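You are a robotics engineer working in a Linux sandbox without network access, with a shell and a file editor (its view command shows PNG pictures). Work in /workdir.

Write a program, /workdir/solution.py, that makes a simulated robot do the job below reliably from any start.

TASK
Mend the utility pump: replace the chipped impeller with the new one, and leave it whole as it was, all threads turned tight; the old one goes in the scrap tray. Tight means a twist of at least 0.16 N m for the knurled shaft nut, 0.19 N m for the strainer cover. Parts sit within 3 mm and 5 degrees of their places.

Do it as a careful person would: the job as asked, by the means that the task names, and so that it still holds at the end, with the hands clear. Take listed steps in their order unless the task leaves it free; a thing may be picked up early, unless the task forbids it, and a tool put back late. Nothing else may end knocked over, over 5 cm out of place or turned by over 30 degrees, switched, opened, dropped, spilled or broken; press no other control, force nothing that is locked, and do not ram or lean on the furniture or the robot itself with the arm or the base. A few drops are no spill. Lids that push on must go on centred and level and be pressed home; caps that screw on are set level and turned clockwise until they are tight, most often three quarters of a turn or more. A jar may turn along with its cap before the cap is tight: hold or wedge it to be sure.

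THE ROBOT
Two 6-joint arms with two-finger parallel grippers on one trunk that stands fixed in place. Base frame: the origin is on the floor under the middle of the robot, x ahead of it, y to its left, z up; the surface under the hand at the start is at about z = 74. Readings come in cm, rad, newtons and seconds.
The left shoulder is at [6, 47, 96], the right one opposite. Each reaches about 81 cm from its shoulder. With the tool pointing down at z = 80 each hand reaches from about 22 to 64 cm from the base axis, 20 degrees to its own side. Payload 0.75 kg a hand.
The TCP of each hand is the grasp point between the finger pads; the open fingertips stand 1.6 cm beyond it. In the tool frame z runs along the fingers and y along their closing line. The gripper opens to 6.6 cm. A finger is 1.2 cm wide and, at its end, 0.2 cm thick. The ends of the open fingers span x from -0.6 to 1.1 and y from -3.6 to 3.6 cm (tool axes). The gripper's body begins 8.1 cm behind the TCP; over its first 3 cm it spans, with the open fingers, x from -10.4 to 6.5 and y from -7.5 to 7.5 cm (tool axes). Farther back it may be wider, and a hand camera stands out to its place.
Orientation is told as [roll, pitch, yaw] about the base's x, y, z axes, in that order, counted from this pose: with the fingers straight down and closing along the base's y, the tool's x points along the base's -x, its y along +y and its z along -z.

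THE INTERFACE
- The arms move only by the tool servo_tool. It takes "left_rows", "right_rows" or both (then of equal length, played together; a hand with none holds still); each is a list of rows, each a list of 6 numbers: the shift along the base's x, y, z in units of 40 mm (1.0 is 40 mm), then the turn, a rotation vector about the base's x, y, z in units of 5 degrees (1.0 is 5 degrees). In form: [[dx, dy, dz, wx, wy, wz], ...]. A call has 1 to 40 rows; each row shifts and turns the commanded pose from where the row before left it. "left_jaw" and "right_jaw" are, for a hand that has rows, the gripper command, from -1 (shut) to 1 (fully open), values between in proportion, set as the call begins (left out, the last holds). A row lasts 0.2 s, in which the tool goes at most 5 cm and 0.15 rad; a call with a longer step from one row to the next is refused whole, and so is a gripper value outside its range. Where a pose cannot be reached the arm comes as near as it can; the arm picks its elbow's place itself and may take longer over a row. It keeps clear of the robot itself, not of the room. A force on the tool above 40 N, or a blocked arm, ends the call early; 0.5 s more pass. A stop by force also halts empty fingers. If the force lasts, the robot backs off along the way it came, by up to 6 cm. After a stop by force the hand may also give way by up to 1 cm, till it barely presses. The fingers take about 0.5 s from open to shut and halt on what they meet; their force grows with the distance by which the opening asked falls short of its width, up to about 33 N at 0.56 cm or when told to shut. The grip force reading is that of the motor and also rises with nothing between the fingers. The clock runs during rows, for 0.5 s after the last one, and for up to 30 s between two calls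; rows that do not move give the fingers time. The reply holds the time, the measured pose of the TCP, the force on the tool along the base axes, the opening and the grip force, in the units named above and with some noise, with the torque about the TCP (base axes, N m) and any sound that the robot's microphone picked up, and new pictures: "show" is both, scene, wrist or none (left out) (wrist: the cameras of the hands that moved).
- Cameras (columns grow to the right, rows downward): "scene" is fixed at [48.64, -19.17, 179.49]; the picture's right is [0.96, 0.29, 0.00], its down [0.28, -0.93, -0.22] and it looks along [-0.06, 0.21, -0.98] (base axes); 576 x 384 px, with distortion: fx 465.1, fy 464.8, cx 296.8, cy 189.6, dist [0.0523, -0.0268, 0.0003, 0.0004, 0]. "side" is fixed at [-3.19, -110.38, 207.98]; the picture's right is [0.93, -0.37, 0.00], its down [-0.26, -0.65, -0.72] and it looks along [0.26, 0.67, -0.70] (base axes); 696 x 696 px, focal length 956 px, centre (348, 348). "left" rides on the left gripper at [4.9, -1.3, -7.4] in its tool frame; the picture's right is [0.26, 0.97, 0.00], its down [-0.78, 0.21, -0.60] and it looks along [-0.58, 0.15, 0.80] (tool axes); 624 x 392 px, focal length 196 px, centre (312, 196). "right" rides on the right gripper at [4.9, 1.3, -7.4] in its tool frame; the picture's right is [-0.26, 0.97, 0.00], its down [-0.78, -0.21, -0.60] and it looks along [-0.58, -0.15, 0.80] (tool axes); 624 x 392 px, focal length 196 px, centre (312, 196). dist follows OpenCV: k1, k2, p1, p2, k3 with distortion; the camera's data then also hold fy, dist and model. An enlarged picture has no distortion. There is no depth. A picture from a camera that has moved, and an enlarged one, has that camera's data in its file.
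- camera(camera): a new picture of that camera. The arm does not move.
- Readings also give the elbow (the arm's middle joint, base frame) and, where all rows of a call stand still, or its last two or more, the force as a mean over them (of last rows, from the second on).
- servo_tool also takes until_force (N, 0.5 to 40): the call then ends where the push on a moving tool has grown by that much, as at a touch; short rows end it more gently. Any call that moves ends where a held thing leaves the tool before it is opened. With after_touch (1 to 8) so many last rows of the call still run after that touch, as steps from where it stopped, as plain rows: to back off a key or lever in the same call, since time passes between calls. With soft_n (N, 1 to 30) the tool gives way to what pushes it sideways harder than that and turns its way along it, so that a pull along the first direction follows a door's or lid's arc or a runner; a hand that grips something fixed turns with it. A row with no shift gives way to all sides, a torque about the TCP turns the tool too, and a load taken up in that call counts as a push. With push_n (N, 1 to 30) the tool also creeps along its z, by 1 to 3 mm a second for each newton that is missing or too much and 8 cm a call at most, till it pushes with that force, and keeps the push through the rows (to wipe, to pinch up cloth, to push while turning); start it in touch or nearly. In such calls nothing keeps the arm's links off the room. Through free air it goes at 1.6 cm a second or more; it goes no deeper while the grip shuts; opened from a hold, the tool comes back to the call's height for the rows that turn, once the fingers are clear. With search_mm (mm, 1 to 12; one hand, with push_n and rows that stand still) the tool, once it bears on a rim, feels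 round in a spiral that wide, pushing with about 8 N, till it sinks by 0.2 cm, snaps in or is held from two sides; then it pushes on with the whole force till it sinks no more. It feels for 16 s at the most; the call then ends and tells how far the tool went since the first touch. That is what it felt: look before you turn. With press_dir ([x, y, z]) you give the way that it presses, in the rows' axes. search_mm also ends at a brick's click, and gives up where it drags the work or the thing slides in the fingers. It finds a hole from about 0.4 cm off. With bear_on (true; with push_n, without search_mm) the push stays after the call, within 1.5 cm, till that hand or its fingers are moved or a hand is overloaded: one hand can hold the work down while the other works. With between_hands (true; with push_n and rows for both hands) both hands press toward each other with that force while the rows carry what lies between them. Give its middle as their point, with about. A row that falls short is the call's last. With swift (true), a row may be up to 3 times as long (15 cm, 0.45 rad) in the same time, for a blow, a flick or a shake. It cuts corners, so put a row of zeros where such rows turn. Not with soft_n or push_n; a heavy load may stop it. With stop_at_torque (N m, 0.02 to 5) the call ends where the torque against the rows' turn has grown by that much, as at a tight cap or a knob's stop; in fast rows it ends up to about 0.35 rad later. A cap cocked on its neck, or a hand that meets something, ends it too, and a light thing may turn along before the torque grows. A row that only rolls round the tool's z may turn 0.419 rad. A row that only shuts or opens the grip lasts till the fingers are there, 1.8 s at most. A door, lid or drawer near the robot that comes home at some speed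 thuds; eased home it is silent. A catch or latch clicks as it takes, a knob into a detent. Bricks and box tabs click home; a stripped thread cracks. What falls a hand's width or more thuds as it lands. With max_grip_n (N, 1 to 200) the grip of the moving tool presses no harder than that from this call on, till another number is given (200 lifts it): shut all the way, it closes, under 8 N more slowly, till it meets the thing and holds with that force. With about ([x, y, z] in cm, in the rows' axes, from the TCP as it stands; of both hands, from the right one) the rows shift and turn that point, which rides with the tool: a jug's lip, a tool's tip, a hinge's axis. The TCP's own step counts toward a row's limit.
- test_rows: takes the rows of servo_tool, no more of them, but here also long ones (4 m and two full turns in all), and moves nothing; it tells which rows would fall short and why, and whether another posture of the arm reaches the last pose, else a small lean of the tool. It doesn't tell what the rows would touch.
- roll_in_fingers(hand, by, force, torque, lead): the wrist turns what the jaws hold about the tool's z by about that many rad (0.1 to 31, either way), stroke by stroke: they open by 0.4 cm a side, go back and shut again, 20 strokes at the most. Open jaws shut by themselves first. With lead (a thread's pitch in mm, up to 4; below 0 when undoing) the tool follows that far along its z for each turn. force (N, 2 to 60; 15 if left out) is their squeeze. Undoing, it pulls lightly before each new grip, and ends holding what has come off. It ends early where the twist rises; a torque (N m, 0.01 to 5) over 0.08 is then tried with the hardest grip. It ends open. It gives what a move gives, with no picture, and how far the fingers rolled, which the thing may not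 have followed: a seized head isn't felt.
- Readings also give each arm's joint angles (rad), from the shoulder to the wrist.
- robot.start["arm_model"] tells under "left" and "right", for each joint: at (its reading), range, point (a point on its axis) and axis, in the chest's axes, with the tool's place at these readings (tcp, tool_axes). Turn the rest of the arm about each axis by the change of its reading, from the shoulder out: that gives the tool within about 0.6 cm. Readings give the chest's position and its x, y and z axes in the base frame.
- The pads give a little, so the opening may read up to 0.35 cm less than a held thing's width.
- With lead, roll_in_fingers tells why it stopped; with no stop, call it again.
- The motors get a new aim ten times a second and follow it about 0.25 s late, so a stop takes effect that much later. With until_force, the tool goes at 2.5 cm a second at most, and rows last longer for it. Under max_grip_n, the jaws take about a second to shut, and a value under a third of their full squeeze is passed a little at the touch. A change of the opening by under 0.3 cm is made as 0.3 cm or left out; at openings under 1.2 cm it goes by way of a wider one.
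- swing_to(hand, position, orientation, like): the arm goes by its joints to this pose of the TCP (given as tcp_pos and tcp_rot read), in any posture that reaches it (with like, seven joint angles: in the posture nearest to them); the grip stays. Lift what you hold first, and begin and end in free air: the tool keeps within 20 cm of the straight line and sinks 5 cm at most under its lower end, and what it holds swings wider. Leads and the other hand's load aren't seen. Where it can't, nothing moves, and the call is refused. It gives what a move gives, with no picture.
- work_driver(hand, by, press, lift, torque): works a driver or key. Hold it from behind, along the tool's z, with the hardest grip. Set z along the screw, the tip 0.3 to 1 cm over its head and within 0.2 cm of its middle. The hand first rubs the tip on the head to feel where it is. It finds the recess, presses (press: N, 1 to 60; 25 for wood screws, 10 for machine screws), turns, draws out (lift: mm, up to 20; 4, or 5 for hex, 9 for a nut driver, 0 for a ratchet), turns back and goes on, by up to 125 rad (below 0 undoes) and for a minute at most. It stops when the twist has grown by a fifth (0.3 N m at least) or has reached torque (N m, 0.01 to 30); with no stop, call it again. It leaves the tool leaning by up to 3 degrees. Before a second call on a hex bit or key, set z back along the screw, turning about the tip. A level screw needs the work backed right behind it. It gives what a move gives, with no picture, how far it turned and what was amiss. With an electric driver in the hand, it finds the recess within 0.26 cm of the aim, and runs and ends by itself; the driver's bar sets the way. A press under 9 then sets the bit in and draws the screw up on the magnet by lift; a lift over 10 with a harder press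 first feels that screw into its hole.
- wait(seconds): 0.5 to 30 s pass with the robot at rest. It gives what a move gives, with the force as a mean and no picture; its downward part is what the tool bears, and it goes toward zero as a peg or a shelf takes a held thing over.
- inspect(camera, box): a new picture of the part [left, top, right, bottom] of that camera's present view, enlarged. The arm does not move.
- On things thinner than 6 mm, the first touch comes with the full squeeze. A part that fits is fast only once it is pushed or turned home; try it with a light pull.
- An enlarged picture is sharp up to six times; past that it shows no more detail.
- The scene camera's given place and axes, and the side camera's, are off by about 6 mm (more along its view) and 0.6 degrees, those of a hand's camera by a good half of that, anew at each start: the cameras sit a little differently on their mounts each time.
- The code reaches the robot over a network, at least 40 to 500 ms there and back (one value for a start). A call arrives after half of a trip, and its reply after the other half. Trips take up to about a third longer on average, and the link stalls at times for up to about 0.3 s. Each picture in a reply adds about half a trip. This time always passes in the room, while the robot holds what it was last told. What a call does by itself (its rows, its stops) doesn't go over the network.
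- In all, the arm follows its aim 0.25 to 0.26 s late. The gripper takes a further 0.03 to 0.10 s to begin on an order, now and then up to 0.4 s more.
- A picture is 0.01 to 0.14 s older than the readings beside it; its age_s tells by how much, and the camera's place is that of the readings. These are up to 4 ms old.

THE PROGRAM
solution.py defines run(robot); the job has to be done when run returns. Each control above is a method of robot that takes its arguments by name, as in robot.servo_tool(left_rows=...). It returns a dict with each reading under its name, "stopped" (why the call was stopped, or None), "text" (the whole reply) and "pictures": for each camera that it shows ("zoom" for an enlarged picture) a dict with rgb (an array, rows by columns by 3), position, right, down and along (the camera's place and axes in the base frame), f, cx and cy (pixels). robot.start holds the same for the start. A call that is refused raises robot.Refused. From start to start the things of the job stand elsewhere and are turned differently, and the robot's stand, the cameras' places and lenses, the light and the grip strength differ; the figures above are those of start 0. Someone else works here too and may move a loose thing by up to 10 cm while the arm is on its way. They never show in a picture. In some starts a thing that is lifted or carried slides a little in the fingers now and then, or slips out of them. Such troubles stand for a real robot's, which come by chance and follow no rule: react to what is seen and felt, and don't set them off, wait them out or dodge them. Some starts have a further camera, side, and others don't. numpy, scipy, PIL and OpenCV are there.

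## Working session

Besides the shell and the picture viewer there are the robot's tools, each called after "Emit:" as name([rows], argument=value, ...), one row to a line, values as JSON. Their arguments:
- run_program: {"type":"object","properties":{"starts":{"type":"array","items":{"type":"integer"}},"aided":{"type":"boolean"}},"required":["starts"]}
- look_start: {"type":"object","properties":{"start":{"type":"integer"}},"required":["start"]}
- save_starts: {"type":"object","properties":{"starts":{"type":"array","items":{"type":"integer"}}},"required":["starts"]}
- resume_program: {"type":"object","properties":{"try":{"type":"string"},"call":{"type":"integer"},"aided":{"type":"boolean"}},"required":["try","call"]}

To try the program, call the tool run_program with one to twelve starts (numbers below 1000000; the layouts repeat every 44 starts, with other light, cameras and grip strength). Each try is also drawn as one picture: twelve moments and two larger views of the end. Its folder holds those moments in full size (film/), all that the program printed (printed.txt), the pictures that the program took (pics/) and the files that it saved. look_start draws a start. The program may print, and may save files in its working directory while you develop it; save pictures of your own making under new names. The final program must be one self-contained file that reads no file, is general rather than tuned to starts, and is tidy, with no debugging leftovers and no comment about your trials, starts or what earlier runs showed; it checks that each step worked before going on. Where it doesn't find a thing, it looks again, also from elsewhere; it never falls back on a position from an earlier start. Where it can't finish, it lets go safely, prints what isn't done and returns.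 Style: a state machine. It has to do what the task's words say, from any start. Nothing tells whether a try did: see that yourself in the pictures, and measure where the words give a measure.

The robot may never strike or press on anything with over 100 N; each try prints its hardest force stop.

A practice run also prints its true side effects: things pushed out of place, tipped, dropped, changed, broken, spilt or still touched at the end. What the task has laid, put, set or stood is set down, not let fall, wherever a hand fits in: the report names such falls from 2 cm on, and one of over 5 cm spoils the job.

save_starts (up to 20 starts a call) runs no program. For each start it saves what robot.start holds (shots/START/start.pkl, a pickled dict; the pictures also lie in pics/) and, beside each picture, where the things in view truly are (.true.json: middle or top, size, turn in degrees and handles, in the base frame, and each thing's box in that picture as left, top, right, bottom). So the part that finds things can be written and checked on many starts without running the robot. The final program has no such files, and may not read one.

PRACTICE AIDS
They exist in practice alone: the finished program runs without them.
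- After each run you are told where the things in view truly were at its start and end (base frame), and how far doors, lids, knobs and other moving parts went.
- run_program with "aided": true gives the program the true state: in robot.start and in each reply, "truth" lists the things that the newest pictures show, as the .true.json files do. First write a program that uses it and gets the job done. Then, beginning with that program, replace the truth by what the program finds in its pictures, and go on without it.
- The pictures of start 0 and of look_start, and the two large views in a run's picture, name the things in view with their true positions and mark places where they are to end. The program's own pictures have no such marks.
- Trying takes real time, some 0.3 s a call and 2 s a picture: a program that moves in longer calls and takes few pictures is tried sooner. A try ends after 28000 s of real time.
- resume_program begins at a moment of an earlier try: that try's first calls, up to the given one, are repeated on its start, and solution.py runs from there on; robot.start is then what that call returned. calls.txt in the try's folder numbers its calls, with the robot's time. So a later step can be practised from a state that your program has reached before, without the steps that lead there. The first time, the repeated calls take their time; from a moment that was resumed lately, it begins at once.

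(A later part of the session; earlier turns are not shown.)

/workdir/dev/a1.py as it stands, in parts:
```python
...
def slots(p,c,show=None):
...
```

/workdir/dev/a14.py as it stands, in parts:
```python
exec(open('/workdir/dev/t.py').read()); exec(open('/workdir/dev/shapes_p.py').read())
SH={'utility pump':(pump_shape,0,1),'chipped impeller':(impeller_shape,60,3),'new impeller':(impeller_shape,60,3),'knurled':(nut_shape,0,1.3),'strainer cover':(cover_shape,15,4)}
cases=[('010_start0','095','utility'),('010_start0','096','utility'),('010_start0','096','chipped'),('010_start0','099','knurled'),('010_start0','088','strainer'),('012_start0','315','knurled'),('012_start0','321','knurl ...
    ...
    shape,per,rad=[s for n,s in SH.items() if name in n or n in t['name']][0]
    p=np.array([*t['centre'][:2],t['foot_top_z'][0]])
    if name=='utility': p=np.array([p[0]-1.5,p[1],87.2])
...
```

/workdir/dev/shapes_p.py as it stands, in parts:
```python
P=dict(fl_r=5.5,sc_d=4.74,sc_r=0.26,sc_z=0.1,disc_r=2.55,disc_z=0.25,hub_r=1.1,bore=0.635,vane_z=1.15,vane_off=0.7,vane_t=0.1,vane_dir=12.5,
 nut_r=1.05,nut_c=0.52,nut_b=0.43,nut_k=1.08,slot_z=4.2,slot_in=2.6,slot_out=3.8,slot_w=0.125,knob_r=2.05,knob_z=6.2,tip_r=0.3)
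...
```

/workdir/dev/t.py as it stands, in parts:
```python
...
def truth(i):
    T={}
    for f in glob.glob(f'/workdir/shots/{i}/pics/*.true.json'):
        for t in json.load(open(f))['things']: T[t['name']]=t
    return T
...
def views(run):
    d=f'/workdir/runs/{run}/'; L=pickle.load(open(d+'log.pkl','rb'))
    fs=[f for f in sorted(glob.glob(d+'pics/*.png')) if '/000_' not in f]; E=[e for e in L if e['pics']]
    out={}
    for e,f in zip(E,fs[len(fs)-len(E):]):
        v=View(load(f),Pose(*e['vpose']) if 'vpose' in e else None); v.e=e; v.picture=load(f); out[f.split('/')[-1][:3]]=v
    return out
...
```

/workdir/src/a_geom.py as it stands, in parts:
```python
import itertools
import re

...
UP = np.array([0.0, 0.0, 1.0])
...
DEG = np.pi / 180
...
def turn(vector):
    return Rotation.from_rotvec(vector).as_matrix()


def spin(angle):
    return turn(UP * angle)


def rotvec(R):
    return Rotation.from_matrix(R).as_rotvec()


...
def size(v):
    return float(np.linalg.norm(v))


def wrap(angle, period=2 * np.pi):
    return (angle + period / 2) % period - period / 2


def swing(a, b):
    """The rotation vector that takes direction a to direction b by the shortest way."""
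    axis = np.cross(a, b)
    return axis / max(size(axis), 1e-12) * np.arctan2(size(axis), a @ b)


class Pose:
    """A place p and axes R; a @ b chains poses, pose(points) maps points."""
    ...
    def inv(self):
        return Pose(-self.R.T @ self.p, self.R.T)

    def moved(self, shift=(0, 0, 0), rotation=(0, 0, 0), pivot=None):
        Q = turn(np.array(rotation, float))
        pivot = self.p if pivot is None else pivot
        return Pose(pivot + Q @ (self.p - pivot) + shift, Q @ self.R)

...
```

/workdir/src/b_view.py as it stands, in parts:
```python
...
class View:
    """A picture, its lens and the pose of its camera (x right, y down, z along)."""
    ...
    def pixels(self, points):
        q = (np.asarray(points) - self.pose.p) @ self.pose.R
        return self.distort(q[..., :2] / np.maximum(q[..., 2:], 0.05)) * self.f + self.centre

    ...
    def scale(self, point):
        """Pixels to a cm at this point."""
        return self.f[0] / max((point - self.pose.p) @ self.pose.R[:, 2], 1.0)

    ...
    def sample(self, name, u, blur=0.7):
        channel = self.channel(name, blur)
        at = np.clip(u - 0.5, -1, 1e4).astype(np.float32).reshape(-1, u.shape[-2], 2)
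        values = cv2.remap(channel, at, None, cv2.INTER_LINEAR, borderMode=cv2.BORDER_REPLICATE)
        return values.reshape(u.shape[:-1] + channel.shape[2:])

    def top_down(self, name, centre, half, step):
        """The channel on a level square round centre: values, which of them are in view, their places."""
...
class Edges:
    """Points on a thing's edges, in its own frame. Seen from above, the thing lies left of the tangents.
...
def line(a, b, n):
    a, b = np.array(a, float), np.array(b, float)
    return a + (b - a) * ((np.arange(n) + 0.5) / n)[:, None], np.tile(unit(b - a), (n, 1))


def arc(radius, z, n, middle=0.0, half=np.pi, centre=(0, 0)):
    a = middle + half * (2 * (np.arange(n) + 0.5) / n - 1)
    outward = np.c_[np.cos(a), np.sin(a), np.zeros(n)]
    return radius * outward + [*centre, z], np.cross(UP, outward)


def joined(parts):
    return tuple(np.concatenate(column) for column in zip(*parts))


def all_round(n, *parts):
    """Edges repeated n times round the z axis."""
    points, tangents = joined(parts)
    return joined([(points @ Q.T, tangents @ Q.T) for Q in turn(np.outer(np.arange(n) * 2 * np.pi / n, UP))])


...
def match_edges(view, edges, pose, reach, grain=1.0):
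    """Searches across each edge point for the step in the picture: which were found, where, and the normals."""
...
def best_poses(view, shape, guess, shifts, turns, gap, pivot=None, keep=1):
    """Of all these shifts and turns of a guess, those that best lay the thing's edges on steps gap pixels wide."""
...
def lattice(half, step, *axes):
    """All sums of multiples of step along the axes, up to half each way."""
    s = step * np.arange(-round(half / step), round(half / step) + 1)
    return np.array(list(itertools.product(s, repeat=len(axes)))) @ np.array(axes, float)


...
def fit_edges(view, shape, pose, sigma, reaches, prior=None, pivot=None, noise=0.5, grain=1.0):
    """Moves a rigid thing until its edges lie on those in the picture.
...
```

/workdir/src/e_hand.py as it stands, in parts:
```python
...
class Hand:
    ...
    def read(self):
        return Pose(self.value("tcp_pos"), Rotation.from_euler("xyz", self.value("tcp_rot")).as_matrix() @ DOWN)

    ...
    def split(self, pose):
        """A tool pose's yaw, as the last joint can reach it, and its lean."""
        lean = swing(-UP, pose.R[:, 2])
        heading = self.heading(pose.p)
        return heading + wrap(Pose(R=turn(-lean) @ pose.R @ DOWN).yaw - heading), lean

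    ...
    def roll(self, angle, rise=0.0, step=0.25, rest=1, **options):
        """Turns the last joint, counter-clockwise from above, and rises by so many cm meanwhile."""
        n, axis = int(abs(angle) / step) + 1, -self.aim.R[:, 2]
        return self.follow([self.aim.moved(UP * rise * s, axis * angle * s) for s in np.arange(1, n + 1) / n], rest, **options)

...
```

View /workdir/m.png

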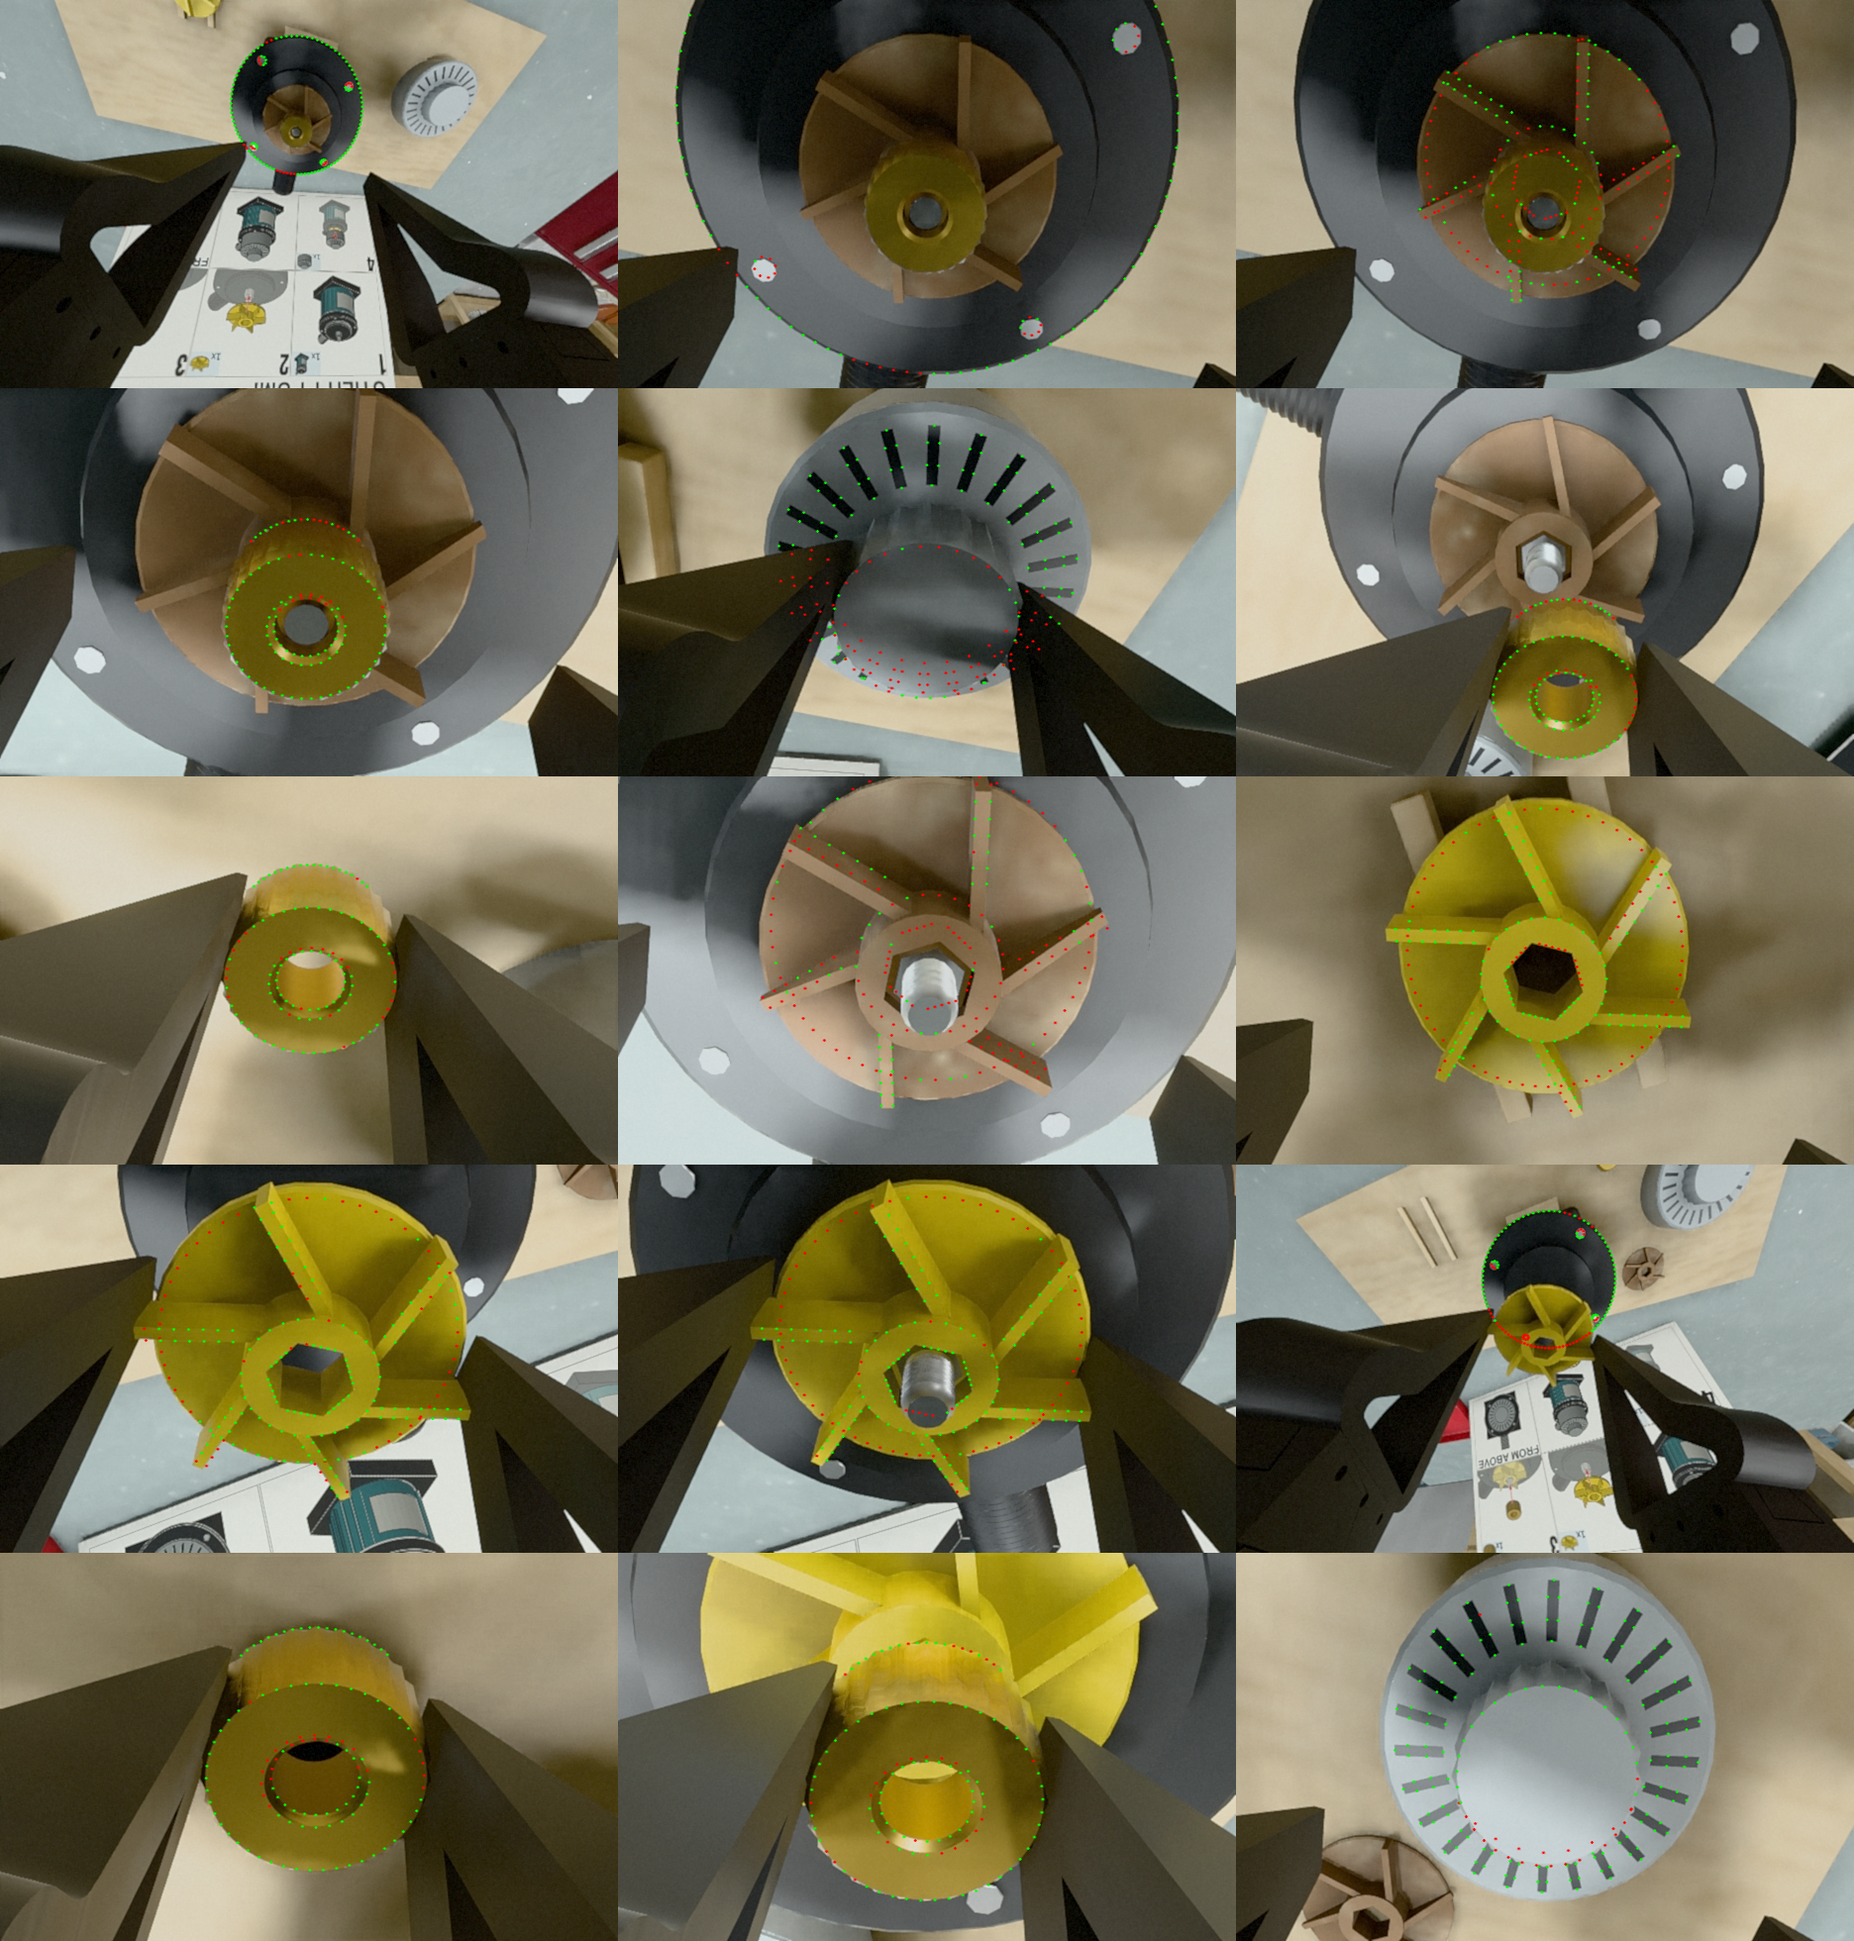

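```bash
cd /workdir && cat > dev/a15.py <<'E'
exec(open('/workdir/dev/t.py').read()); exec(open('/workdir/dev/shapes_p.py').read())
from scipy.optimize import least_squares
P.update(disc_r=2.68,disc_z=0.2,sc_r=0.3,sc_z=0.12,nut_r=1.08,nut_c=0.53,nut_b=0.44,nut_k=1.12,knob_r=2.1)
SH={'utility':(pump_shape,0),'chipped':(impeller_shape,60),'new':(impeller_shape,60),'knurled':(nut_shape,0),'strainer':(cover_shape,15)}
cases=[('010','095','utility strainer'),('010','096','utility chipped knurled'),('010','098','utility strainer'),('010','099','utility chipped knurled'),('010','088','strainer'),('010','033','utility strainer'),('010','077','utility strainer'),('012','315','utility chipped knurled'),('012','321','knurled'),('012','331','utility chipped'),('012','330','utility strainer'),('021','406','new'),('021','418','new'),('021','423','new utility'),('021','445','new utility'),('021','422','utility'),('022','457','knurled'),('022','469','knurled utility'),('022','438','new utility'),('024','586','strainer'),('024','594','strainer'),('024','597','strainer utility'),('014','333','utility chipped'),('012','211','utility chipped knurled')]
VV={}; items=[]
for run,k,names in cases:
    if run not in VV: VV[run]=views(run+'_start0')
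    v=VV[run][k]; T={t['name']:t for t in v.e['r']['truth']}
    for name in names.split():
        t=[t for n,t in T.items() if name in n]
        if not t: continue
        t=t[0]; shape,per=SH[name]
        p=np.array([*t['centre'][:2],t['foot_top_z'][0]]); yaw=(t['yaw']+90)*DEG
        if name=='utility': p=np.array([p[0]-1.5*np.cos(yaw),p[1]-1.5*np.sin(yaw),87.2])
        if t['tilt']>0: p[2]=t['centre'][2]-{'knurled':.6,'new':.65,'chipped':.65,'strainer':3.1,'utility':0}[name]
        items.append(dict(v=v,k=run+k,name=name,shape=shape,per=per,truth=Pose(p,spin(yaw))))
for it in items:
    v=it['v']; sc=v.scale(it['truth'].p); it['grain']=max(1,round(sc/40,1)); per=it['per']
    turns=[UP*a*DEG for a in (np.arange(-per/2,per/2,per/16) if per else [0])]
    it['pose'],=best_poses(v,it['shape'],it['truth'],lattice(0.36,0.06,[1,0,0],[0,1,0]),turns,max(1.5,0.06*sc))
keys=[k for k in P if k not in('tip_r','knob_z')]
for rnd in range(6):
    reach=[4,3,2,2,2,2][rnd]; data=[]
    for it in items:
        v=it['v']; f=fit_edges(v,it['shape'],it['pose'],[0.3]*3+[1*DEG if it['name']!='utility' else 0.3*DEG]*2+[0.2],[reach,reach],prior=Pose(it['truth'].p,spin(it['pose'].yaw)),grain=it['grain']); it['pose']=f.pose; it['fit']=f
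        it['eye']=f.pose.inv()(v.pose.p); it['m']=[match_edges(v,e,f.pose,reach,it['grain']) for e in it['shape'](it['eye'])]
    vs=sorted({it['k'] for it in items})
    def res(x):
        for k,a in zip(keys,x): P[k]=a
        cam=x[len(keys):len(keys)+3*len(vs)].reshape(-1,3); d=x[len(keys)+3*len(vs):].reshape(-1,6); r=[cam.ravel()/0.15]
        for it,dd in zip(items,d):
            pose=it['pose'].moved(dd[:3],dd[3:])
            r.append((pose.p-it['truth'].p-cam[vs.index(it['k'])])/0.04); r.append(swing(UP,pose.R[:,2])[:2]/(0.7*DEG)); r.append([dd[5]/0.1])
            for e,(f,at,n) in zip(it['shape'](it['eye']),it['m']):
                m=((at-it['v'].pixels(pose(e.points)))*n).sum(1)[f]/(it['grain']*max(0.4,reach/5)); r.append(np.sign(m)*np.sqrt(np.log1p(m*m))*0.7)
        return np.concatenate(r)
    x0=np.r_[[P[k] for k in keys],np.zeros(3*len(vs)+6*len(items))]
    s=least_squares(res,x0,max_nfev=4); res(s.x)
    for it,dd in zip(items,s.x[len(keys)+3*len(vs):].reshape(-1,6)): it['pose']=it['pose'].moved(dd[:3],dd[3:])
    print(rnd,{k:round(float(P[k]),3) for k in keys},flush=True)
for it in items: print(it['k'],it['name'],(it['pose'].p-it['truth'].p).round(2),(swing(UP,it['pose'].R[:,2])[:2]/DEG).round(1),'%.1f'%(wrap(it['pose'].yaw-it['truth'].yaw,(it['per'] or 360)*DEG)/DEG),it['fit'].agree,it['fit'].seen)
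E
time python3 dev/a15.py
```

```text
Traceback (most recent call last):
  File "/workdir/dev/a15.py", line 9, in <module>
    v=VV[run][k]; T={t['name']:t for t in v.e['r']['truth']}
      ~~~~~~~^^^
KeyError: '438'

real	0m1.965s
user	0m1.898s
sys	0m0.198s
```

```bash
cd /workdir && sed -i "s/    v=VV\[run\]\[k\]; T=/    if k not in VV[run]: continue\n    v=VV[run][k]; T=/" dev/a15.py && time python3 dev/a15.py
```

```text
0 {'fl_r': 5.481, 'sc_d': 4.741, 'sc_r': 0.287, 'sc_z': 0.234, 'disc_r': 2.699, 'disc_z': 0.161, 'hub_r': 1.102, 'bore': 0.617, 'vane_z': 1.145, 'vane_off': 0.676, 'vane_t': 0.107, 'vane_dir': 11.883, 'nut_r': 1.087, 'nut_c': 0.509, 'nut_b': 0.434, 'nut_k': 1.107, 'slot_z': 4.266, 'slot_in': 2.609, 'slot_out': 3.79, 'slot_w': 0.12, 'knob_r': 2.073}
1 {'fl_r': 5.484, 'sc_d': 4.741, 'sc_r': 0.287, 'sc_z': 0.24, 'disc_r': 2.706, 'disc_z': 0.144, 'hub_r': 1.101, 'bore': 0.617, 'vane_z': 1.146, 'vane_off': 0.675, 'vane_t': 0.108, 'vane_dir': 11.874, 'nut_r': 1.086, 'nut_c': 0.509, 'nut_b': 0.433, 'nut_k': 1.097, 'slot_z': 4.31, 'slot_in': 2.607, 'slot_out': 3.787, 'slot_w': 0.12, 'knob_r': 2.058}
2 {'fl_r': 5.485, 'sc_d': 4.741, 'sc_r': 0.286, 'sc_z': 0.242, 'disc_r': 2.711, 'disc_z': 0.134, 'hub_r': 1.101, 'bore': 0.617, 'vane_z': 1.146, 'vane_off': 0.676, 'vane_t': 0.108, 'vane_dir': 12.04, 'nut_r': 1.085, 'nut_c': 0.512, 'nut_b': 0.432, 'nut_k': 1.092, 'slot_z': 4.338, 'slot_in': 2.605, 'slot_out': 3.784, 'slot_w': 0.12, 'knob_r': 2.051}
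3 {'fl_r': 5.486, 'sc_d': 4.74, 'sc_r': 0.286, 'sc_z': 0.243, 'disc_r': 2.713, 'disc_z': 0.128, 'hub_r': 1.1, 'bore': 0.616, 'vane_z': 1.147, 'vane_off': 0.676, 'vane_t': 0.108, 'vane_dir': 12.01, 'nut_r': 1.085, 'nut_c': 0.513, 'nut_b': 0.432, 'nut_k': 1.091, 'slot_z': 4.347, 'slot_in': 2.605, 'slot_out': 3.783, 'slot_w': 0.12, 'knob_r': 2.05}
4 {'fl_r': 5.486, 'sc_d': 4.741, 'sc_r': 0.286, 'sc_z': 0.243, 'disc_r': 2.716, 'disc_z': 0.122, 'hub_r': 1.1, 'bore': 0.616, 'vane_z': 1.147, 'vane_off': 0.676, 'vane_t': 0.108, 'vane_dir': 12.004, 'nut_r': 1.085, 'nut_c': 0.513, 'nut_b': 0.432, 'nut_k': 1.091, 'slot_z': 4.351, 'slot_in': 2.605, 'slot_out': 3.783, 'slot_w': 0.12, 'knob_r': 2.05}
5 {'fl_r': 5.486, 'sc_d': 4.741, 'sc_r': 0.286, 'sc_z': 0.243, 'disc_r': 2.717, 'disc_z': 0.119, 'hub_r': 1.1, 'bore': 0.616, 'vane_z': 1.147, 'vane_off': 0.676, 'vane_t': 0.108, 'vane_dir': 12.01, 'nut_r': 1.085, 'nut_c': 0.513, 'nut_b': 0.432, 'nut_k': 1.092, 'slot_z': 4.353, 'slot_in': 2.605, 'slot_out': 3.783, 'slot_w': 0.12, 'knob_r': 2.05}
010095 utility [-0.05  0.1  -0.  ] [-0.6 -0.3] 0.4 [85 30] [96 32]
010095 strainer [-0.05  0.08 -0.03] [ 0.6 -0.1] -0.4 [85 41 36] [96 48 36]
010096 utility [-0.07  0.09  0.1 ] [-0.1  0.1] 0.4 [58 24] [66 24]
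010096 chipped [0.01 0.11 0.06] [ 0.  -0.6] 0.4 [53  6 10 43] [60 30 30 84]
010096 knurled [-0.02  0.1   0.07] [0.  0.4] -0.3 [42 16 24  8] [48 24 24 20]
010098 utility [-0.04  0.03 -0.02] [-0.2  0. ] 0.3 [83 29] [96 32]
010098 strainer [-0.05  0.03  0.  ] [ 0.5 -0. ] -0.3 [75 38 32] [96 48 36]
010099 utility [-0.05  0.01  0.07] [0.1 0.2] 0.5 [28 19] [36 19]
010099 chipped [0.03 0.04 0.11] [ 0.1 -0.6] 0.4 [46  5  5 52] [53 30 30 84]
010099 knurled [0.02 0.02 0.08] [-0.4  0.1] 0.9 [44 17 22 12] [48 24 24 20]
010088 strainer [-0.11  0.12  0.09] [ 0.3 -0.1] 0.1 [52 26 32] [96 48 36]
010033 utility [-0.03  0.13 -0.03] [ 0.  -0.2] -0.3 [40 11] [96 32]
010033 strainer [-0.03  0.15 -0.06] [-0.2 -0.3] -0.0 [52 26 21] [96 48 36]
010077 utility [0.   0.08 0.02] [0.1 0. ] 0.5 [38 11] [96 32]
010077 strainer [-0.04  0.07  0.04] [-0.7 -0.8] -0.5 [53 27 29] [96 48 36]
012315 utility [-0.04  0.05  0.04] [-0.2 -0.3] 0.3 [37 16] [66 24]
012315 chipped [-0.08  0.09  0.03] [ 0.1 -0.1] 0.0 [39 25 25 55] [60 30 30 84]
012315 knurled [-0.02  0.15  0.06] [-0.9  1. ] -1.6 [46 16 24 15] [48 24 24 20]
012321 knurled [-0.05  0.22  0.02] [0.9 1. ] -0.8 [48 15 23 19] [48 24 24 20]
012331 utility [-0.12 -0.05  0.08] [0.1 0.2] 0.4 [28 18] [31 18]
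012331 chipped [-0.03 -0.05  0.09] [ 0.2 -0.7] 0.3 [47 25 24 56] [56 30 30 84]
012330 utility [-0.1  -0.02 -0.01] [-0.4  0.1] 0.0 [84 29] [96 32]
012330 strainer [-0.06  0.    0.  ] [0.4 0.1] -0.3 [77 38 30] [96 48 36]
021406 new [ 0.04 -0.01  0.08] [-0.3 -0.3] -0.2 [49 29 30 83] [60 30 30 84]
021418 new [0.01 0.01 0.12] [0.1 0.1] -0.4 [40 28 30 81] [60 30 30 84]
021423 new [ 0.   -0.13  0.13] [0.1 0.7] -0.2 [32 29 30 76] [60 30 30 84]
021423 utility [-0.04 -0.12  0.09] [ 0.  -0.3] 0.0 [20  8] [54 16]
021445 new [-0.07 -0.07  0.17] [0.4 0.6] -0.4 [46 25 24 75] [60 30 30 84]
021445 utility [-0.14 -0.    0.02] [-0.1  0.3] 0.1 [31 12] [58 22]
021422 utility [-0.01 -0.1  -0.01] [-0.8 -0.2] -0.1 [62 24] [96 32]
022457 knurled [-0.01  0.06 -0.05] [-0.4  1.3] 6.8 [47 16 18 19] [48 24 24 20]
022469 knurled [-0.06  0.14  0.1 ] [ 0.2 -0.6] -0.0 [43 15 24 15] [48 24 24 20]
022469 utility [-0.03  0.09  0.04] [-0.6 -0.4] -0.3 [13  8] [30  8]
024586 strainer [-0.   -0.04  0.01] [ 0.1 -0. ] -0.3 [96 39 29] [96 48 36]
024594 strainer [-0.12 -0.1   0.03] [0.4 0.5] -0.1 [54 31 31] [96 48 36]
024597 strainer [-0.17  0.06 -0.05] [1.1 1.1] 0.2 [57 31 28] [96 48 36]
024597 utility [-0.09  0.06 -0.03] [-0.1 -0.2] 0.3 [44  8] [96 32]
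012211 utility [ 0.04 -0.02  0.01] [ 0.4 -0.1] -0.6 [4 9] [23 16]
012211 chipped [ 0.14 -0.09 -0.02] [0.2 0.5] 6.6 [ 7 11 10 20] [45 30 30 80]
012211 knurled [ 0.01 -0.06  0.07] [-0.3 -0.7] -0.2 [47 14 22 19] [48 24 24 20]
real	1m35.071s
user	1m39.700s
sys	0m1.040s
```

```bash
cd /workdir && cat > src/c_shapes.py <<'E'


# ---------------------------------------------------------------- the things, in cm

TABLE_Z = 74.0
BOARD_Z = 75.4
BOARD_HALF = np.array([11.5, 27.0])
FLANGE = np.array([2.0, 0.0, 11.8])         # the middle of the pump's flange, from the middle of the board's top
FLANGE_RADIUS = 5.49
HEX_TOP, SHAFT_TOP = 2.05, 3.3              # above the flange
TRAY_FLOOR = 0.4
FINGER_TIP = 1.6


def box_outline(eye, half, bottom, top, n, *looks):
    """The outline of a box: the lower edges of the sides that face the eye, the upper edges of the others."""
    corners = half * np.array([[1, -1], [1, 1], [-1, 1], [-1, -1]])
    groups = []
    for a, b in zip(corners, np.roll(corners, -1, 0)):
        outward = (a + b) / 2
        z = bottom if (eye[:2] - outward) @ outward > 0 else top
        groups.append(Edges(*line([*a, z], [*b, z], n), *looks))
    return groups


def board_shape(eye):
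    return box_outline(eye, BOARD_HALF, TABLE_Z - BOARD_Z, 0.0, 50, "warm", 1, 0.012, True)


def tray_shape(eye):
    return box_outline(eye, np.array([6.0, 6.0]), 0.0, 2.6, 20, "red", 1, 0.08)


def pump_shape(eye):
    """The dark flange and its four bright screws."""
    return [Edges(*arc(FLANGE_RADIUS, 0, 96), "shade", -1, 0.12),
            Edges(*all_round(4, arc(0.286, 0.24, 8, centre=(3.352, 3.352))), "shade", 1, 0.1)]


def cover_shape(eye):
    """The ring of slots, where the knob doesn't hide it, and the knob's top."""
    z, a, b, w = 4.35, 2.6, 3.79, 0.12
    points, tangents = all_round(24, line([a + 0.2, -w, z], [b - 0.1, -w, z], 2), line([b, -w, z], [b, w, z], 1),
                                 line([b - 0.1, w, z], [a + 0.2, w, z], 2), line([a, w, z], [a, -w, z], 1))
    past_knob = points + (eye - points) * (6.2 - z) / (eye[2] - z)
    seen = np.hypot(*past_knob[:, :2].T) > 2.1
    return [Edges(points[seen], tangents[seen], "shade", -1, 0.06), Edges(*arc(2.05, 6.2, 36))]


def nut_shape(eye):
    """The top face, the mouth of the bore and the near side of the foot."""
    return [Edges(*arc(1.085, 1.2, 48)), Edges(*arc(0.513, 1.2, 24)), Edges(*arc(0.432, 1.11, 24)),
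            Edges(*arc(1.09, 0, 20, np.arctan2(eye[1], eye[0]), 0.8))]


def impeller_shape(eye):
    """The tops of the six vanes, one by one, then the rim, the hub and its hexagonal bore."""
    turns = [spin((12 + 60 * k) * DEG) for k in range(6)]
    vanes = [Edges(*joined([line(Q @ [1.1, y, 1.15], Q @ [2.65, y, 1.15], 7) for y in (-0.784, -0.568)])) for Q in turns]
    return vanes + [Edges(*arc(2.7, 0.15, 60)), Edges(*arc(1.1, 1.3, 30)),
                    Edges(*all_round(6, line([0.28, 0.617, 1.3], [-0.28, 0.617, 1.3], 5)))]


def finger_shape(opening):
    """The outline of both fingertips in the tool's frame, as the hand's camera sees it."""
    def shape(eye):
        groups = []
        for s in (-1, 1):
            near, far = (np.array([x, 0.04 + s * opening / 2, FINGER_TIP]) for x in (0.82, -0.18))
            outer = near + [0, s * 0.15, 0]
            path = [outer + 1.2 * np.array([0.195, s * 0.46, -1]), outer, near, far, far + [-0.33, s * 0.085, -1]][::s]
            sides = [line(a, b, 16) for a, b in zip(path, path[1:]) if size(a - b) > 0.5]
            groups.append(Edges(*joined(sides), "light", -1, 8))
        return groups
    return shape


def finger_hulls(opening):
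    """The corners of a hull round each finger, in the tool's frame."""
    sections = [(FINGER_TIP + 0.05, -0.22, 0.87, 0.02, 0.2), (-4.0, -2.0, 2.1, 0.4, 3.2), (-7.0, -2.8, 2.1, 0.4, 3.8)]
    return [[(x, s * (opening / 2 + y), z) for z, x0, x1, y0, y1 in sections for x in (x0, x1) for y in (y0, y1)]
            for s in (-1, 1)]


@dataclass(eq=False)
class Thread:
    lead: float         # cm a turn
    mouth: float        # height of the part's foot above the flange where the thread begins
    rim: float          # the same where it rests on top instead of entering
    play: float         # how far off the axis it may be and still enter
    twist: float        # N m to be felt at the end


@dataclass(eq=False)
class Thing:
    """A loose thing. Its frame lies in the middle of its foot."""
    name: str
    shape: object
    radius: float
    height: float
    period: float       # its looks repeat after this turn; 0 for a round thing
    channel: str        # where it stands out, and at which height
    face: float
    width: float = 0    # the opening that holds it, and the one to come down with
    gape: float = 0
    pinch: float = 0    # the height at which the pads take it, and how far from the tool's axis
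    ahead: float = 0
    seat: float = 0     # height of its foot above the flange when it is home
    thread: Thread = None

    def hull(self, pose, margin=0.0):
        return pose(np.concatenate([arc(self.radius + margin, z, 12)[0] for z in (0, min(self.height, self.face + 0.6))]))


COVER = Thing("strainer cover", cover_shape, 4.2, 6.2, 15 * DEG, "shade", 4.35, 4.12, 5.8, 5.3, 0.05, 0.0,
              Thread(0.4, 0.6, 1.0, 0.35, 0.28))
NUT = Thing("shaft nut", nut_shape, 1.13, 1.2, 0, "yellow", 0.8, 2.12, 3.6, 0.85, 0.1, 2.3,
            Thread(0.125, 3.1, SHAFT_TOP, 0.2, 0.21))
OLD = Thing("chipped impeller", impeller_shape, 2.85, 1.3, 60 * DEG, "red", 0.6, 5.48, 6.6, 0.85, 0.3, 1.0)
NEW = Thing("new impeller", impeller_shape, 2.85, 1.3, 60 * DEG, "yellow", 0.6, 5.48, 6.6, 0.85, 0.3, 1.0)
TRAY = Thing("scrap tray", tray_shape, 6.5, 2.6, 90 * DEG, "red", 1.5)


# ---------------------------------------------------------------- finding things in pictures

def offsets(radius, step):
    """The places of a filter's cells, as complex numbers in cm."""
    s = step * np.arange(-int(radius / step), int(radius / step) + 1)
    return s[:, None] + 1j * s[None, :]


def filtered(values, kernel):
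    return cv2.filter2D(values.astype(np.float32), -1, (kernel / np.abs(kernel).sum()).astype(np.float32))


def blob_map(values, shown, radius, step):
    """By how much a disc at each place is higher than nearly all of what lies round it."""
    d = offsets(1.9 * radius + 0.6, step)
    around = [filtered(values * shown, np.abs(d - (1.4 * radius + 0.4) * np.exp(1j * a)) < 0.4 * radius)
              for a in np.arange(8) * np.pi / 4]
    return filtered(values * shown, np.abs(d) < 0.85 * radius) - np.maximum(np.sort(around, axis=0)[-2], 0)


def slot_map(values, shown, step):
    """How well the stripes round each place run like the cover's slots."""
    gx, gy = np.gradient(values, step)
    stripes = shown * (gx + 1j * gy) ** 2 / (gx * gx + gy * gy + 0.2)
    d = offsets(3.8, step)
    spokes = -np.exp(2j * np.angle(d)) * (np.abs(np.abs(d) - 3.2) < 0.6)
    return (filtered(stripes.real, spokes.real) + filtered(stripes.imag, spokes.imag)) * 2 / np.pi


def likely_places(view, thing, centre, half, keep=3):
    """Where on the level of centre, and within half cm of it, the thing's foot may stand; the likeliest first."""
    step = 0.15 if thing is COVER else max(0.2, thing.radius / 8)
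    values, shown, grid = view.top_down(thing.channel, centre + UP * thing.face, half + thing.radius, step)
    score = slot_map(values, shown, step) if thing is COVER else blob_map(values, shown, thing.radius, step)
    score[np.abs(grid - centre)[..., :2].max(-1) > half] = 0
    places = []
    while len(places) < keep and score.max() > 0.04:
        peak = grid[np.unravel_index(score.argmax(), score.shape)]
        score[np.linalg.norm(grid - peak, axis=-1) < 1.5 * thing.radius] = 0
        places.append(peak - UP * thing.face)
    return places


def fit_thing(view, thing, guess, doubt, depth=0.5, tilt=2 * DEG, turned=True):
    """The thing's fit, if the picture shows it within about doubt cm of the guess; turned if its yaw is unknown."""
    middle = guess([0, 0, thing.face])
    scale = view.scale(middle)
    step = max(doubt / 7, 0.7 / scale)
    yaws = np.arange(-0.5, 0.5, 1 / 15) * thing.period if turned and thing.period else [0.0]
    starts = best_poses(view, thing.shape, guess, lattice(doubt, step, *view.pose.R.T[:2]),
                        [guess.R[:, 2] * yaw for yaw in yaws], max(1.5, 0.7 * step * scale), middle, keep=3)
    fits = [fit_edges(view, thing.shape, start, [doubt, doubt, depth, tilt, tilt, 0.3], [7, 5, 3, 2, 2], start, middle,
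                      grain=max(1.0, round(scale / 40, 1))) for start in starts]
    return max(fits, key=lambda fit: fit.count)


def has_colour(view, thing, pose):
    """Tells the two impellers apart."""
    if thing not in (OLD, NEW):
        return True
    u = view.pixels(pose(arc(1.9, 0.4, 40)[0]))
    red, yellow = (np.median(view.sample(name, u)) for name in ("red", "yellow"))
    return (red < 0.33 * yellow) == (thing is NEW)


def fit_pump(view, guess, doubt):
    scale = view.scale(guess.p)
    step = max(doubt / 8, 0.7 / scale)
    start, = best_poses(view, pump_shape, guess, lattice(doubt, step, *view.pose.R.T[:2]), [np.zeros(3)], max(1.5, step * scale))
    return fit_edges(view, pump_shape, start, [doubt, doubt, 0.4, 0.3 * DEG, 0.3 * DEG, 3 * DEG], [7, 5, 3, 2, 2], guess)


def find_board(view):
    """The board's fit in a picture of the whole bench."""
    values, _, grid = view.top_down("warm", np.array([42.0, 0.0, BOARD_Z]), 70, 1.0)
    maps = {}
    for yaw in np.arange(-45, 46, 5) * DEG:
        d = offsets(36, 1.0) * np.exp(-1j * yaw)
        out = np.maximum(np.abs(d.real) - BOARD_HALF[0], np.abs(d.imag) - BOARD_HALF[1])
        inner, outer = np.abs(out + 2) < 2, np.abs(out - 2) < 2
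        maps[yaw] = filtered(values, inner / inner.sum() - outer / outer.sum())[40:-40, 30:-30]
    yaw = max(maps, key=lambda yaw: maps[yaw].max())
    guess = Pose(grid[40:-40, 30:-30][np.unravel_index(maps[yaw].argmax(), maps[yaw].shape)], spin(yaw))
    return fit_edges(view, board_shape, guess, [3, 3, 0.01, 1e-4, 1e-4, 0.1], [10, 6, 4, 3, 3], noise=1.0)


def fit_board(view, board, pivot, lost):
    """Where the board seems to be in a hand's view; lost means that the hand's error isn't known yet."""
    sigma = [1.5] * 3 + [4 * DEG] * 3 if lost else [0.6] * 3 + [1.2 * DEG] * 3
    guesses = [board]
    if lost:
        turns = lattice(10 * DEG, 2 * DEG, *np.eye(3))
        guesses = best_poses(view, board_shape, board, [np.zeros(3)], turns, 5, view.pose.p, keep=4)
    fits = [fit_edges(view, board_shape, guess, sigma, [12, 8, 5, 3, 2, 2], board, pivot, 0.35) for guess in guesses]
    return max(fits, key=lambda fit: fit.count)


def nominal_mount(side):
    s = 1 if side == "left" else -1
    axes = [[s * 0.257, 0.9665, 0], [-0.775, s * 0.2055, -0.5975], [-0.577, s * 0.153, 0.802]]
    return Pose([4.86, -s * 1.28, -7.4], turn(rotvec(np.array(axes).T)))


def find_mount(picture, side, opening):
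    """The pose of a hand's camera in the tool's frame, from where it sees the fingertips; None if it doesn't."""
    mount = nominal_mount(side)
    view, shape = View(picture, mount), finger_shape(opening)
    k = view.f[0] / 200
    guess, = best_poses(view, shape, Pose(), lattice(1.08, 0.12, *mount.R.T), [np.zeros(3)], 1.5 * k)
    fit = fit_edges(view, shape, guess, [0.5] * 3 + [1e-4] * 3, [3 * k, 1.5 * k, k, 2], Pose(), noise=0.7)
    return fit.pose.inv() @ mount if np.all(fit.agree > 0.6 * fit.seen) else None
E
sed -i 's/^import re$/import re\nfrom dataclasses import dataclass/' src/a_geom.py
cat > dev/a16.py <<'E'
exec(open('/workdir/dev/t.py').read())
for i in range(20):
    T=truth(i); s=start(i); v=View(s['pictures']['scene']); t0=time.time()
    f=find_board(v); b=np.array(T['pump repair board']['centre']); e=f.pose.p-b
    out=f'{i} board {e[:2].round(1)} yaw {f.pose.yaw/DEG:.1f} {f.agree} {f.share:.2f}'
    for th,nm,c,half,z in((TRAY,'scrap tray inside',np.array([45,0,74.]),60,74),(NEW,'new impeller',f.pose.p,30,76.2),(COVER,'strainer cover',f.pose(FLANGE),10,87.2)):
        t=T.get(nm); 
        if not t: continue
        p=np.array([*(t.get('centre') or t['top'])[:2],z]); pl=likely_places(v,th,c,half)
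        if not pl: out+=' | none'; continue
        g=fit_thing(v,th,Pose(pl[0]),1.0,0.2,0.2*DEG)
        out+=f' | {len(pl)} {(pl[0]-p-e)[:2].round(1)} {(g.pose.p-p-e)[:2].round(1)} y{wrap(g.pose.yaw-(t["yaw"]+90)*DEG,th.period)/DEG:.0f} {g.share:.2f} {has_colour(v,th,g.pose)}'
    print(out,'%.1fs'%(time.time()-t0))
E
python3 dev/a16.py
```

```text
0 board [-0.3 -0. ] yaw 0.5 [50 13 31 50] 0.72 | 3 [ 1.  -0.3] [0.  0.4] y1 0.81 True | 3 [ 0.1 -0. ] [-0.   0.1] y-3 0.73 True | 3 [0.  0.2] [0.  0.1] y-0 0.93 True 0.6s
1 board [0.7 1.3] yaw 0.2 [50 50 46 36] 0.91 | 1 [-0.1 -0.4] [-0.1 -0. ] y0 0.94 True | 3 [32.9  8.9] [32.8  9.3] y9 0.48 True | 3 [-0.1 -0.2] [-0.1 -0.3] y0 0.95 True 0.5s
2 board [ 0.3 -0.3] yaw 0.8 [41 12 45 41] 0.69 | 3 [ 0.1 -0.7] [0.6 0.1] y1 0.96 True | 3 [33.9  6.7] [33.9  7.6] y11 0.45 True | 3 [0.  0.2] [0.  0.3] y2 0.92 True 0.5s
3 board [0.1 0.7] yaw 0.4 [50 50 46 26] 0.86 | 3 [0.8 0.8] [0.2 0.1] y-0 0.88 True | 3 [ 0.1 -0. ] [-0.1 -0.1] y-2 0.71 True | 3 [ 0.  -0.1] [-0.  -0.1] y0 0.89 True 0.5s
4 board [-1.6  0.4] yaw -0.5 [48 32 26  5] 0.56 | 2 [-1.1  0.8] [-0.7  0.1] y-0 0.53 True | 3 [35.4  7.4] [36.3  8.2] y14 0.51 True | 3 [0.2 0.2] [0.3 0.2] y-1 0.77 True 0.4s
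5 board [-0.7 -7.1] yaw 0.2 [42  8 34  0] 0.42 | 2 [0.7 4.3] [0.1 5.2] y0 0.66 True | 3 [13.6 -7.2] [12.8 -8.4] y-20 0.22 True | 3 [0.  5.2] [0.1 5.1] y-1 0.90 True 0.5s
6 board [ 0.1 -2.8] yaw -0.5 [36 12 42  0] 0.45 | 2 [0.8 3. ] [-0.   2.3] y-0 0.75 True | 3 [-18.1  38.1] [-16.6  38.2] y15 0.34 False | 3 [0.2 2.3] [0.  2.1] y-0 0.80 True 0.4s
7 board [ 0.7 -0.4] yaw 0.6 [41 21 33 45] 0.70 | 3 [-0.4  0.5] [0.3 0.2] y0 0.82 True | 3 [35.   7.1] [35.2  7.8] y-20 0.49 True | 3 [-0.1  0.2] [-0.1  0.2] y-0 0.98 True 0.5s
8 board [-0.4 -0.4] yaw 0.3 [40 50 50 10] 0.75 | 2 [ 1.4 -1. ] [ 0.3 -0.1] y-0 0.74 True | 3 [-18.4 -15.4] [-18.  -14.9] y18 0.30 True | 3 [0.2 0.1] [0.1 0.1] y1 0.89 True 0.5s
9 board [-0.2 -1. ] yaw 0.1 [48 36 28 50] 0.81 | 2 [-0.4  1. ] [-0.1  0.3] y1 0.84 True | 3 [0.1 0.3] [-0.1  0.2] y-2 0.69 True | 3 [0.  0.2] [-0.   0.1] y-1 0.98 True 0.5s
10 board [ 2.1 -0.5] yaw -0.3 [37 16 50 29] 0.66 | 3 [-0.2 -0. ] [-0.3 -0. ] y0 0.71 True | 3 [ 15.  -11.4] [ 14.3 -12.6] y11 0.36 True | 3 [-0.3  0.2] [-0.3  0. ] y-1 0.76 True 0.5s
11 board [ 0.7 -1.7] yaw -0.4 [43  5 42 47] 0.69 | 3 [ 1.  -1.1] [-0.2 -0.2] y-0 0.74 True | 3 [ 1.9 37.4] [ 2.  36.7] y-9 0.46 False | 3 [0.  0.3] [-0.1  0.3] y-1 0.86 True 0.5s
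12 board [-1.3  0.4] yaw 0.1 [23 18 50 24] 0.57 | 3 [-0.4  0.2] [-0.4  0.1] y0 0.71 True | 3 [15.  25.3] [14.4 25.3] y14 0.29 False | 3 [0.2 0.1] [ 0.2 -0. ] y0 0.73 True 0.5s
13 board [-0.9  0.8] yaw 0.1 [22 35 48 29] 0.67 | 3 [ 0.5 -0.6] [-0.1  0.2] y1 0.74 True | 3 [-3.8 -4.3] [-4.2 -5.2] y7 0.34 False | 3 [ 0.2 -0.1] [ 0.1 -0.2] y-1 0.76 True 0.5s
14 board [-0.   0.3] yaw -0.5 [45 46 37 36] 0.82 | 3 [-0.4 -0.7] [-0.5  0.4] y-1 0.78 True | 3 [ 7.2 22. ] [ 7.3 20.3] y-23 0.46 False | 3 [-9.4  9.9] [-9.4  8.8] y6 0.22 True 0.4s
15 board [-0.2  1. ] yaw -0.7 [50 50 44 29] 0.86 | 1 [-0.3  0.4] [-0.5 -0.1] y-0 0.99 True | 3 [-0.3 -0. ] [-0.2  0.1] y-28 0.58 True | 3 [-4.9 -3.6] [-4.9 -3. ] y-4 0.15 True 0.4s
16 board [ 0.7 -0.6] yaw 0.8 [42  0 44 50] 0.99 | 1 [-0.1  1.2] [0.8 0.3] y2 0.76 True | 3 [35.   0.7] [35.1  1.2] y1 0.43 False | 3 [0.  0.4] [0.  0.3] y1 0.77 True 0.5s
17 board [-1.4  0.8] yaw -0.6 [41 26 31 24] 0.61 | 3 [-0.8  0.6] [-0.5 -0.3] y-1 0.75 True | 3 [34.3 -0.4] [34.1 -0.1] y-17 0.48 True | 3 [ 0.2 -0.3] [ 0.2 -0.3] y-0 0.76 True 0.4s
18 board [-0.1  0.1] yaw 0.7 [48 44 19 50] 0.81 | 3 [ 1.5 -0.3] [0.5 0.5] y1 0.71 True | 3 [ 4.7 20.3] [ 6.2 21.2] y-12 0.39 False | 3 [ 0.  -0.1] [-0.  -0.1] y0 0.88 True 0.5s
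19 board [-0.8 -0.7] yaw -0.2 [ 9 47 50 35] 0.70 | 2 [ 2.2 -2.4] [ 2.7 -1.4] y0 0.28 True | 3 [21.8  1.4] [22.9  2.7] y1 0.37 True | 3 [0.  0.2] [0.  0.2] y-0 0.96 True 0.5s
```

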